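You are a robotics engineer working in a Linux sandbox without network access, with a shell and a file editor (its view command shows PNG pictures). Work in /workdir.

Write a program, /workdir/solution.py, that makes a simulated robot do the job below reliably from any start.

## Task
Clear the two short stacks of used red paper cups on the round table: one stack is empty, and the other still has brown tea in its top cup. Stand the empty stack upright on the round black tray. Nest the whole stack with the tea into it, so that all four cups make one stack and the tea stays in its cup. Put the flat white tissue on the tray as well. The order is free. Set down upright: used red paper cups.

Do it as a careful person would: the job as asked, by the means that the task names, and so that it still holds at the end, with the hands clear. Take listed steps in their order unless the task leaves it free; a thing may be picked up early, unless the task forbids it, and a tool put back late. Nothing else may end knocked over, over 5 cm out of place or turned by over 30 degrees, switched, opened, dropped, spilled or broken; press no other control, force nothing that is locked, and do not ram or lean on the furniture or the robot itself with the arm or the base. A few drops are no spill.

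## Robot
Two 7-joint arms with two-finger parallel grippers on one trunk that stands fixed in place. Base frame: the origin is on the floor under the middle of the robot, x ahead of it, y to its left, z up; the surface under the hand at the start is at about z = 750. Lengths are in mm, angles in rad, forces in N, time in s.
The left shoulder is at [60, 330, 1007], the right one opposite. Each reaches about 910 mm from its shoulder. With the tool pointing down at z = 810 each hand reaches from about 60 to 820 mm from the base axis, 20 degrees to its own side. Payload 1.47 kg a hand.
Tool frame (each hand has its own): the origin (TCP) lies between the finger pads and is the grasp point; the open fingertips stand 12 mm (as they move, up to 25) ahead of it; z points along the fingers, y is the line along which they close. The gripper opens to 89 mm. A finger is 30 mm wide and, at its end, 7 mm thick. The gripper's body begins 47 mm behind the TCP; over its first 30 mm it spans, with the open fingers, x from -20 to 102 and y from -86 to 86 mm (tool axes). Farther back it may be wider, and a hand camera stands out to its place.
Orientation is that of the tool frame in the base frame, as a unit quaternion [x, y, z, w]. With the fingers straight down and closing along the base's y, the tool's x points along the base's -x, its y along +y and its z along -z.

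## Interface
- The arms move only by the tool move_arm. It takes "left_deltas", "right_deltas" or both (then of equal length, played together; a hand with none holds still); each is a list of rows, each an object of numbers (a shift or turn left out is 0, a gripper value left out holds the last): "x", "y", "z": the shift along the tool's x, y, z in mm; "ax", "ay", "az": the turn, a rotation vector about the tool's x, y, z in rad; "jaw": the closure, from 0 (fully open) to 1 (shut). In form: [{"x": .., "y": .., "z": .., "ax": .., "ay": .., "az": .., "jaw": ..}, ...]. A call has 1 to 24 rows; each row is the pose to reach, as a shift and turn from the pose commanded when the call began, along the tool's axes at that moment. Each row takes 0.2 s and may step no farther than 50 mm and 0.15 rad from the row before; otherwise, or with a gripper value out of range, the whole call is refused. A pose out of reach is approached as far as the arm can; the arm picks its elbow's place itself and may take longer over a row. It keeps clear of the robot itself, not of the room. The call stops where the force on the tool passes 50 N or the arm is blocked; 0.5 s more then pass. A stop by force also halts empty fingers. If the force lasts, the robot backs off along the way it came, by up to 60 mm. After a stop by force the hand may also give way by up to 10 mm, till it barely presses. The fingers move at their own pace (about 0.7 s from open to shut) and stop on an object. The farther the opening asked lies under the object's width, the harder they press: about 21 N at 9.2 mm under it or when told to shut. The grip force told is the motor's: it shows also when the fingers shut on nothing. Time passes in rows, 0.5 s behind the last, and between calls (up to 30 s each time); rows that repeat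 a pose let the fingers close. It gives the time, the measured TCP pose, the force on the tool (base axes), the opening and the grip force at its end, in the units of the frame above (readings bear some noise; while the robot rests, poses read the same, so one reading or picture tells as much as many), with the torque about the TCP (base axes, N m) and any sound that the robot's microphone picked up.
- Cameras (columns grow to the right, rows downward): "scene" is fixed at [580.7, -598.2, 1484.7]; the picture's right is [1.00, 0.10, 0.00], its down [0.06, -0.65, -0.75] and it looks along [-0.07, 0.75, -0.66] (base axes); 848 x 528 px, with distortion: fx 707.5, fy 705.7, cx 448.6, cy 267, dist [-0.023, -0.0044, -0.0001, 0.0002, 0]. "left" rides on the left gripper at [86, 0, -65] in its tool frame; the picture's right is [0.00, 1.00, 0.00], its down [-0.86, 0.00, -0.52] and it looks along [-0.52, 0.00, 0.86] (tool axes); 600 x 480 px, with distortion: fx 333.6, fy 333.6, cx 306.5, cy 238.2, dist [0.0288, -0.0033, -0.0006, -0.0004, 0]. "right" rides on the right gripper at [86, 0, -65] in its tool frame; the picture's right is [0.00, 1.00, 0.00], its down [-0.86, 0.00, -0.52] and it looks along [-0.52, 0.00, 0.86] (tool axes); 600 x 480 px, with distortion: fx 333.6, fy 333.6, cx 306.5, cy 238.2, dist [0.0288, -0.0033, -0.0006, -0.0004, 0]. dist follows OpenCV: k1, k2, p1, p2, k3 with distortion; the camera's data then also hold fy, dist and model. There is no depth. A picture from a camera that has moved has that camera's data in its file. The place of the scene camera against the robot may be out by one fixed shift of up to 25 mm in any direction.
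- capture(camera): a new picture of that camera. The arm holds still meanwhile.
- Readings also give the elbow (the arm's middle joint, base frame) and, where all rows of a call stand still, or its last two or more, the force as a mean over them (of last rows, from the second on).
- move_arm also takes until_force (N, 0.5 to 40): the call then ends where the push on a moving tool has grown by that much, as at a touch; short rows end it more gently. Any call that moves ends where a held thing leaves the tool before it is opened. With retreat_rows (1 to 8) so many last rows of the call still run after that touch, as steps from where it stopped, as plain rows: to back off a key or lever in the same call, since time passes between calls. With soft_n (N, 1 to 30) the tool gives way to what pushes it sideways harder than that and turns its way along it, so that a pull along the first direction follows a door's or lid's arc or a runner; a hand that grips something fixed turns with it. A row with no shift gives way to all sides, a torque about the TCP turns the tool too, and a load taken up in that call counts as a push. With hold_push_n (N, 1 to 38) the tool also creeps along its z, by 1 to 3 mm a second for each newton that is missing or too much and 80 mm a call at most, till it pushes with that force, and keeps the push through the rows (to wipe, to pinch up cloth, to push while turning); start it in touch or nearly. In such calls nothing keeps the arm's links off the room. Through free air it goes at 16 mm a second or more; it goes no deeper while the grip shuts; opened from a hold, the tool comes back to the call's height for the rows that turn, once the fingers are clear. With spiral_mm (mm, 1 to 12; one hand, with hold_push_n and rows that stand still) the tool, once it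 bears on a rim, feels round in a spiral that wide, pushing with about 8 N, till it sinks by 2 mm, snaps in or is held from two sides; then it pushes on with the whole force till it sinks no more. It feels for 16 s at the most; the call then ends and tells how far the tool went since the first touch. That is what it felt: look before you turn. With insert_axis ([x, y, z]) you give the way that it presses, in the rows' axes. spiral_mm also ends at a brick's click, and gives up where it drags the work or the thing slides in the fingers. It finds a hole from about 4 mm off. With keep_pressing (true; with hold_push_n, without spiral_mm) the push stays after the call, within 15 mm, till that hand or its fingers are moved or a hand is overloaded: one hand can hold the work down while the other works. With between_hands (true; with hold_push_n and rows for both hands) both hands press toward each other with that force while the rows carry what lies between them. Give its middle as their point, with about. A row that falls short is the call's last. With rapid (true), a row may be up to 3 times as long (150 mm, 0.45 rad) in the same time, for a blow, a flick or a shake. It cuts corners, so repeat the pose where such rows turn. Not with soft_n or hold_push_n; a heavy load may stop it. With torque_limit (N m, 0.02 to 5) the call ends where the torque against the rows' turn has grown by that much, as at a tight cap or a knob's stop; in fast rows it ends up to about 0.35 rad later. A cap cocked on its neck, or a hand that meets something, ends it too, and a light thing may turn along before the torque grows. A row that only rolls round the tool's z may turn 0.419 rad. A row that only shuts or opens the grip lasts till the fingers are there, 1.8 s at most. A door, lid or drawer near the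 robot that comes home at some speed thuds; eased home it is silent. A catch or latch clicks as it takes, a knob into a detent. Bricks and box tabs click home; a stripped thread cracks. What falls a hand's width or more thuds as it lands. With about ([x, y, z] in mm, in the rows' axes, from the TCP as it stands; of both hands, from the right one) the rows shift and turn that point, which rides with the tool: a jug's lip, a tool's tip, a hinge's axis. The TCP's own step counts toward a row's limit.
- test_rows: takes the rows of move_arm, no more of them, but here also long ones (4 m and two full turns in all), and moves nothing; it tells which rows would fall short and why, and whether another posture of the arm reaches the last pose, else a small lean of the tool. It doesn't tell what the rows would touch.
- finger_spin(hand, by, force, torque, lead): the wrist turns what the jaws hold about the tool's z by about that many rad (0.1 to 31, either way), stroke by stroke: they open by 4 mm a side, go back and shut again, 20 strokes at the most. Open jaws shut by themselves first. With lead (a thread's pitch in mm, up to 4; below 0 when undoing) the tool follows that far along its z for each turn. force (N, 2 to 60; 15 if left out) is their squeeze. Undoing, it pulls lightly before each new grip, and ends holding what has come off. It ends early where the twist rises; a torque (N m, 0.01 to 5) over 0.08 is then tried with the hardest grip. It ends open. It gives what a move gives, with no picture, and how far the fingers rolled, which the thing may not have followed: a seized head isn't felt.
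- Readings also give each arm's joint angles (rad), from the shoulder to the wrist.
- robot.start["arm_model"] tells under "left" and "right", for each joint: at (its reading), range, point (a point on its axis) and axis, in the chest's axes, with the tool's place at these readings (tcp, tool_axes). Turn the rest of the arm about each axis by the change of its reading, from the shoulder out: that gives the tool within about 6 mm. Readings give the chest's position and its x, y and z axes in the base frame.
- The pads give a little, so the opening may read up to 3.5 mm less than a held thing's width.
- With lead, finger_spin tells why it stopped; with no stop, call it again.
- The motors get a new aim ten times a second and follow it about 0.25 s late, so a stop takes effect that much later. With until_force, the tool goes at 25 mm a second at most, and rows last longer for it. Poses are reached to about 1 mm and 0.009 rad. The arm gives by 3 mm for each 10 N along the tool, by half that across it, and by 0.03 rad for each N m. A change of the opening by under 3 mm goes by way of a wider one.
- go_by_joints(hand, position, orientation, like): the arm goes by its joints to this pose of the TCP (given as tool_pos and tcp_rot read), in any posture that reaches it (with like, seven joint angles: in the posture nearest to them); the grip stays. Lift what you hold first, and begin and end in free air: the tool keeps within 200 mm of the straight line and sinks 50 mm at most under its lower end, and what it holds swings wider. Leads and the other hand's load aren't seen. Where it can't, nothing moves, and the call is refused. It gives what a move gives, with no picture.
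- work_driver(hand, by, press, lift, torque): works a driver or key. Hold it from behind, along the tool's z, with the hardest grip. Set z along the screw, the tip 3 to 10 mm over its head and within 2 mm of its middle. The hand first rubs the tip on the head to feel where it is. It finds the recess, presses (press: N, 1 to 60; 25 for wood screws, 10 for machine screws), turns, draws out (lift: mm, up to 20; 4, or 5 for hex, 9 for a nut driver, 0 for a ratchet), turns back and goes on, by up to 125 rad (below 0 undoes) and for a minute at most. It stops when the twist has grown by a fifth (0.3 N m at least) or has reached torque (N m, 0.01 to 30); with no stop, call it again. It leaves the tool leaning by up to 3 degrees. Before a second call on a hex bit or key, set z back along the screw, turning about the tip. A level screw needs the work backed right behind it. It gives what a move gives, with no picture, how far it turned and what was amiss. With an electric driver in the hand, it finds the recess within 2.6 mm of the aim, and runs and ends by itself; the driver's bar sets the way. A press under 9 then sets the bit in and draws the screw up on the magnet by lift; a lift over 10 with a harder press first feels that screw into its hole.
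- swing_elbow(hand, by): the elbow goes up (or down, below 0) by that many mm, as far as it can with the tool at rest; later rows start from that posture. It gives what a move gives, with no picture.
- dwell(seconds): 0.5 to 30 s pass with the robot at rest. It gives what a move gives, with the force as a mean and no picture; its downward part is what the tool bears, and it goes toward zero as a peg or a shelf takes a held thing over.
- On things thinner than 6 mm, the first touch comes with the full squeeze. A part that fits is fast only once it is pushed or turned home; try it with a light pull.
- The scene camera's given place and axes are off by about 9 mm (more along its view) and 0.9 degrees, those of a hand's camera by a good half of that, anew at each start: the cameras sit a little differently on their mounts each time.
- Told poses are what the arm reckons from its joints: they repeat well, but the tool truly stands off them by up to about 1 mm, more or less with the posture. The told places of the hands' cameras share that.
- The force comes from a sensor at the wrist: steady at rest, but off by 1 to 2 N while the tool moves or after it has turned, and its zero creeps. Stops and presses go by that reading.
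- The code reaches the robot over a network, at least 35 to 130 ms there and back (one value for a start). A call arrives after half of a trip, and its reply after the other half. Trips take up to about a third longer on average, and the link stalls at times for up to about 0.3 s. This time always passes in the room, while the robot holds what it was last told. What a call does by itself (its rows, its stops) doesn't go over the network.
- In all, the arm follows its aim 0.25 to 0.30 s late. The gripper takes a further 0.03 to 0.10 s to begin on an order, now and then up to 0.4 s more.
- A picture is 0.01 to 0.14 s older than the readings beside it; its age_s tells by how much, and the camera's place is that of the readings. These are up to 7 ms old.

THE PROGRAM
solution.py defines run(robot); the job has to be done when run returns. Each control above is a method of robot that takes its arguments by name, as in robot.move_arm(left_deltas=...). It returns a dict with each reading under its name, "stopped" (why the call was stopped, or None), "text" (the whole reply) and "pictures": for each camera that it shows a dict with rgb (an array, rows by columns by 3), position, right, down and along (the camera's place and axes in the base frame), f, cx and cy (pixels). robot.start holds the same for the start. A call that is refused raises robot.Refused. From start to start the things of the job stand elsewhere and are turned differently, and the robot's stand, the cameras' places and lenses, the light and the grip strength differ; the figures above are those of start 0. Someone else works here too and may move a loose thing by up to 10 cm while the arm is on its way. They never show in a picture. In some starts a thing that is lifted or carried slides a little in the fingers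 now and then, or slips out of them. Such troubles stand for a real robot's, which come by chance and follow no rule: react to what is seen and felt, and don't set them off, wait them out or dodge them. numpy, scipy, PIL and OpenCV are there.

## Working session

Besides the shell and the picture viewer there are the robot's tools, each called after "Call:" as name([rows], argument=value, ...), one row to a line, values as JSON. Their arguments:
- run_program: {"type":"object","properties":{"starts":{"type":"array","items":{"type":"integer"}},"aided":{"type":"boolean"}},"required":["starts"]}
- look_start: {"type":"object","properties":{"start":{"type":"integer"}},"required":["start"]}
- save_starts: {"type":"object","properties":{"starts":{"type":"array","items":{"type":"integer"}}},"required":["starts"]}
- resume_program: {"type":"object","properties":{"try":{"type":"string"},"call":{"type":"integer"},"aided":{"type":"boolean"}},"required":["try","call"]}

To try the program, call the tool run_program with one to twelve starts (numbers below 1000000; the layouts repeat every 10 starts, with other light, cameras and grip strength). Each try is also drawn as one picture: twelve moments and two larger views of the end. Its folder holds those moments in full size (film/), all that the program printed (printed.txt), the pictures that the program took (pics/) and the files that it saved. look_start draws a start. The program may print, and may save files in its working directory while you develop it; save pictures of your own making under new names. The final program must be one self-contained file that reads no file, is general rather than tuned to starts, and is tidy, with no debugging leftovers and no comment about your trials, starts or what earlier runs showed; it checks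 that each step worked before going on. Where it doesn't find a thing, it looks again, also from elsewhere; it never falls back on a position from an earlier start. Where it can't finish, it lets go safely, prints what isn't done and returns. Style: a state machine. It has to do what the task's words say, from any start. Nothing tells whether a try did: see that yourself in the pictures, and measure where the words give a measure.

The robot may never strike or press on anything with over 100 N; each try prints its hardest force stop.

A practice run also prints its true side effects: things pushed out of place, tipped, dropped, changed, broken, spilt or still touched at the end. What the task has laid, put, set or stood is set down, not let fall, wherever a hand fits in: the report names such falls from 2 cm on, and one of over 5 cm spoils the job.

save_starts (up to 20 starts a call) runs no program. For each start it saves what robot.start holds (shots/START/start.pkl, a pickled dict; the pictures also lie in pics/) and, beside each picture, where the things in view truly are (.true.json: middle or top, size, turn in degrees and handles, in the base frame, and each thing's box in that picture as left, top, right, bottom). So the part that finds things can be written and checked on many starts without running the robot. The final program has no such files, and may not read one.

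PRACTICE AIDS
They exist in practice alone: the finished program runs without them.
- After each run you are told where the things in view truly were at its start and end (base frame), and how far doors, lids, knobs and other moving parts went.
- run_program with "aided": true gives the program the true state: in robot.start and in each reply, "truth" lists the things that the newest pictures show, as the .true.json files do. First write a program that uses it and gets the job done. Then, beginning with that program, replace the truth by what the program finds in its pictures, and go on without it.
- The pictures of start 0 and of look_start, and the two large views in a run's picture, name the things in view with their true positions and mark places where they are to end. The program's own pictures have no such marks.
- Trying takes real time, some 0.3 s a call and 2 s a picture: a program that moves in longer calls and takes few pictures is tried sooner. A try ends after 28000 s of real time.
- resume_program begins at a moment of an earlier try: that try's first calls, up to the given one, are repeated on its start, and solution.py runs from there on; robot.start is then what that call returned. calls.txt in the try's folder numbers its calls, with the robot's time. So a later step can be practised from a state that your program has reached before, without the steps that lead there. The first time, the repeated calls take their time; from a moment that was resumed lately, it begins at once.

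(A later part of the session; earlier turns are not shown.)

View /workdir/dev/ends.png

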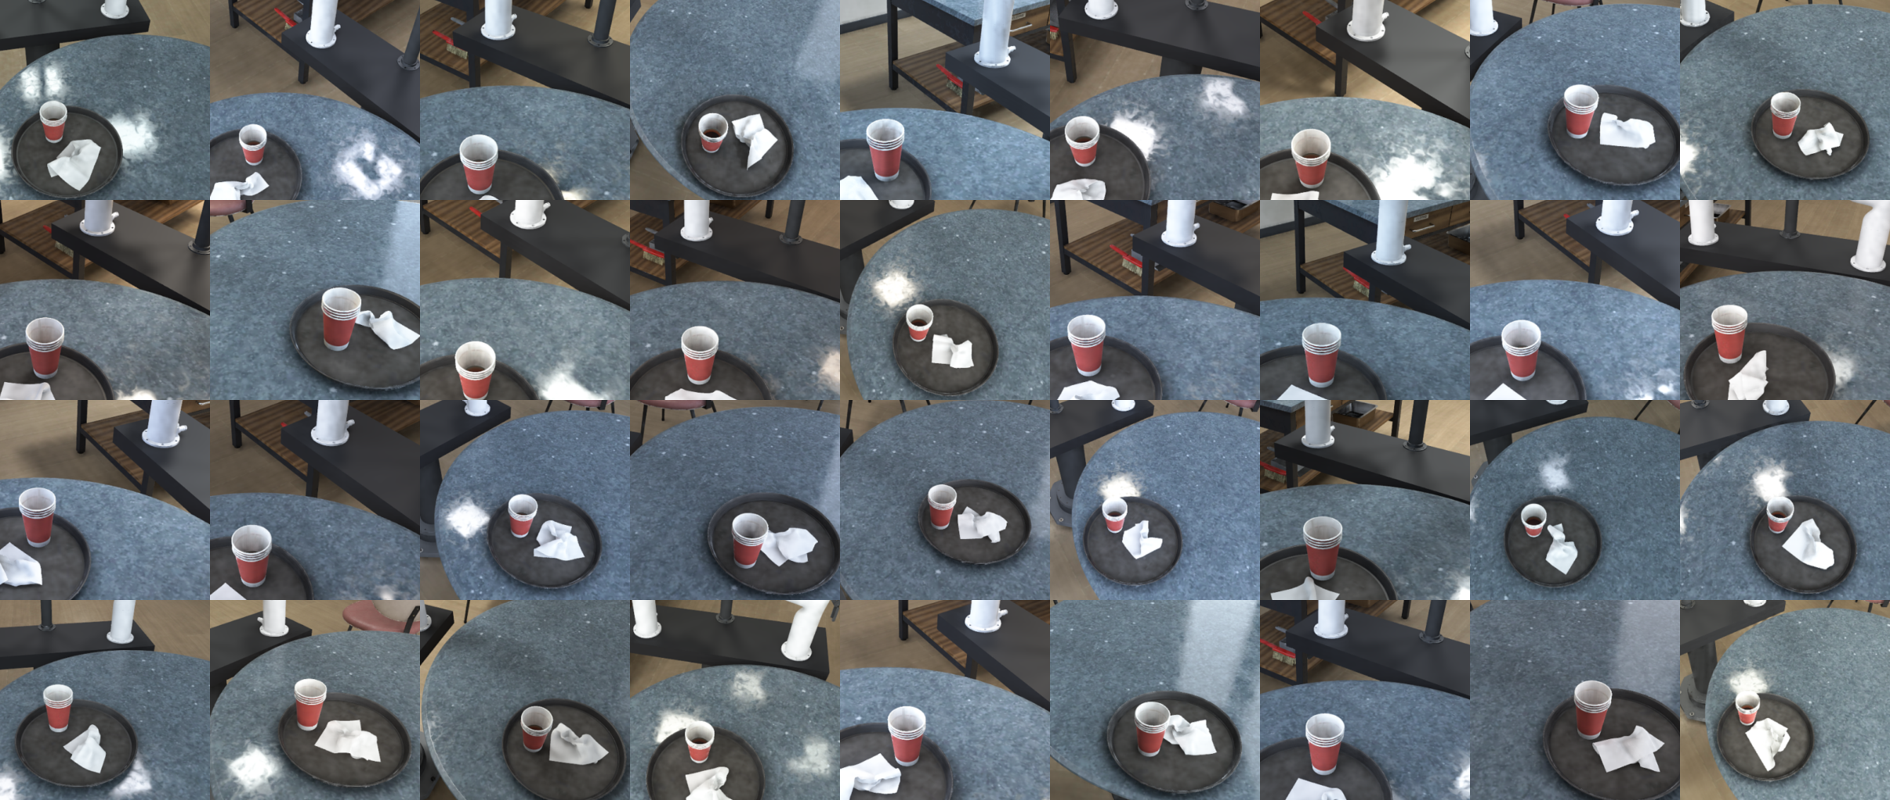

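View /workdir/runs/066_start4011/film.png

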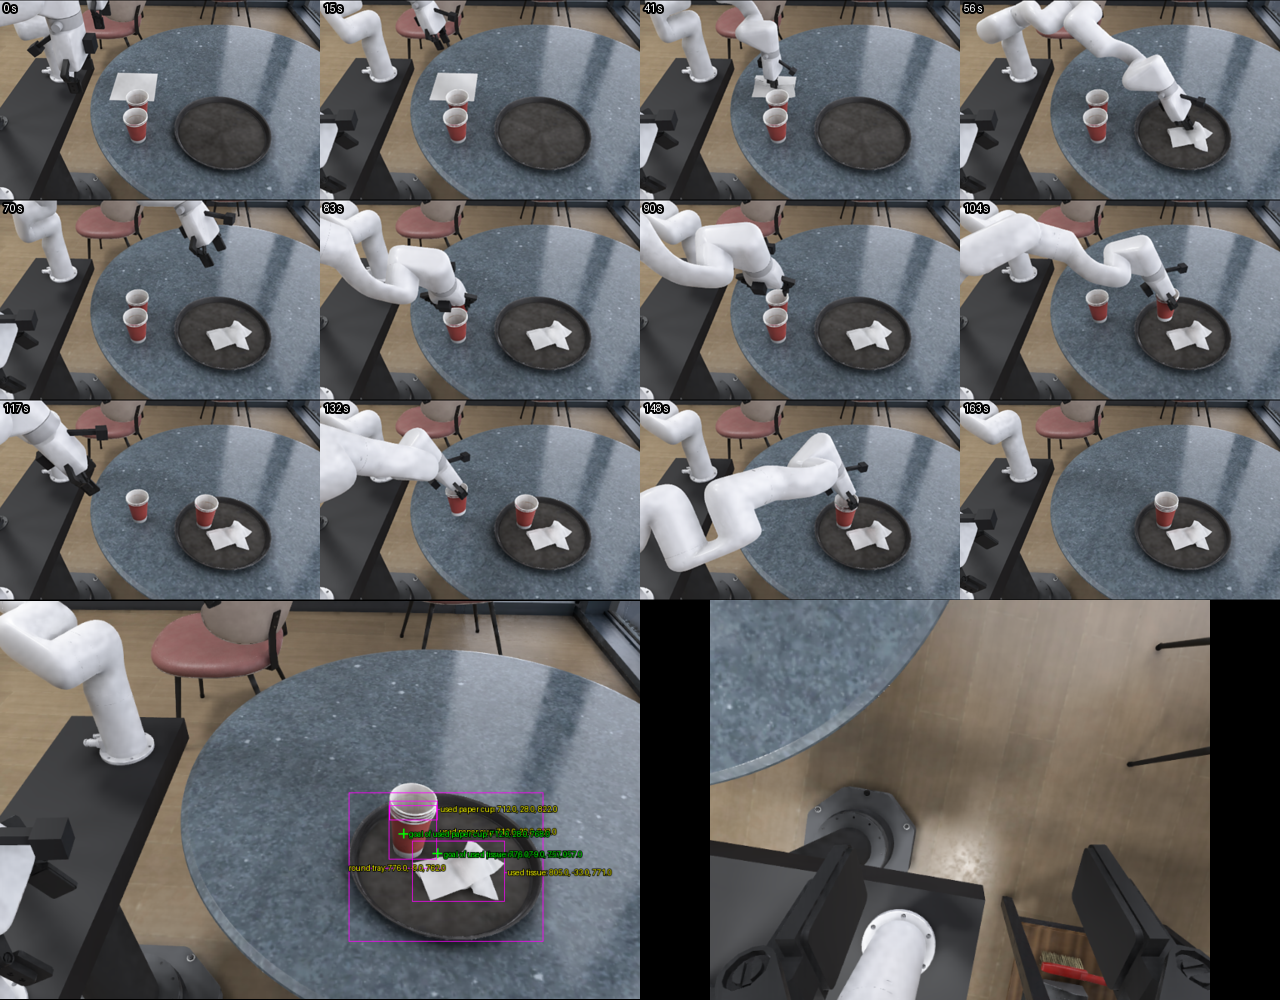

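```bash
cd /workdir && cmp solution.py runs/066_start4128/solution.py && cmp solution.py runs/064_start91230/solution.py && echo "same as tried"; python dev/held.py runs/064_* runs/065_* runs/066_* > dev/held.txt; python - <<'E'
import re
for l in open('dev/held.txt'):
    p=[(int(z),int(v)) for z,v in re.findall(r'z(\d+):([+-]\d+)',l)]
    e=[v for z,v in p if z<890]; t=[v for z,v in p if 902<z<912][-1:]+[v for z,v in p if 990<z<1012][-1:]
    s=[e[0]-v for v in e[1:]]+[e[0]-21-v for v in t] if e else None
    if s is None or max(s,default=0)>=3 or len(t)<2: print(l.split()[0],e,t,s)
E
grep -n "#" solution.py | cut -c1-130
```

```text
same as tried
065_start352682 [10, 10] [-14] [0, 3]
065_start574804 [18, 14] [-9, -8] [4, 6, 5]
065_start685915 [17, 18] [-7, -7] [-1, 3, 3]
066_start3676 [23, 17] [-4, -3] [6, 6, 5]
066_start3909 [11, 11] [-12, -13] [0, 2, 3]
22:# The things.
26:TRAY_STANDING_ROOM = 120.0      # a cup this near the middle stands wholly on the flat floor
28:TEA_BROWN = 1.24                # red over green in the depth of a cup that holds tea
30:FLAT_SHARE, CRUMPLED_SHARE = 0.15, 0.08     # the least of a tissue's area that counts as one
32:# The robot.
35:FINGER_ROW, BODY_ROW = 0.58, 0.9    # how far down a picture the fingers and the gripper's body begin
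36:MOUNT_ERROR = 15.0              # how far along its view a hand's camera may stand off its told place
37:SAFE_Z = 960.0                  # an empty hand passes over everything at this height
38:SWING_Z = 1030.0                # from this height up a move by the joints clears everything
39:UPRIGHT_REACH = 690.0           # farther from the shoulder the fingers have to lean
40:WRIST_LEAN = 110.0              # the reach that leaning gains, and that turning aside loses again
41:# Poses of the left hand (x, y, z, heading, tilt); the right hand's are mirrored.
43:PARK_POSTURE = (0.0, -0.7, 0.0, 2.0, 0.0, 1.0, 0.0)     # elbow up, each roll joint in mid-range
47:# What hangs low enough to meet a stack, as discs (ahead, aside, radius) from the TCP.
52:# Handling cups.
54:GRIP_WIDTH, EASED_WIDTH = 66.0, 81.0    # a firm hold that the rims spring back from; a loose one
55:STAND_GRIP, NEST_GRIP = 23.0, 2.0   # the TCP under the top rim when a stack of two is gripped
56:HOVER, LIFT = 35.0, 45.0        # the TCP over a rim for the last look; the lift for carrying
57:FINGERTIP_DROP = 23.0           # the TCP over a rim that the holding fingers' tips rest on
60:# Handling the tissue.
68:# ------------------------------------------------------------------ seeing
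201:    xy: np.ndarray      # its middle, if it lies at the height that was expected
202:    free: np.ndarray    # its middle and top as its known size gives them
203:    brown: float        # how brown its depth shows
298:    points: np.ndarray  # all of it that shows
299:    depth: np.ndarray   # how far each point lies inside its outline
300:    whole: bool         # whether none of it runs out of the picture
363:# ------------------------------------------------------------------ moving
388:        self.wound = True       # whether a joint may be near the end of its range
398:        if self.side * self.heading > deg(120):     # each wrist winds inward only
536:# ----------------------------------------------------------------- the job
557:    slant: float        # how far from the side it was seen
573:        self.load = None        # the stack to move next
574:        self.base = None        # the empty stack that stands on the tray
575:        self.held = None        # "tissue" or "stack"
576:        self.trail = []         # the poses that the held thing came by
577:        self.nested = False     # whether the tea was last left in the other stack
578:        self.counted = False    # whether that pile was then seen to be four cups high
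602:    # What is known.
651:    # Choices.
714:    # Handling.
762:    # The states.
```

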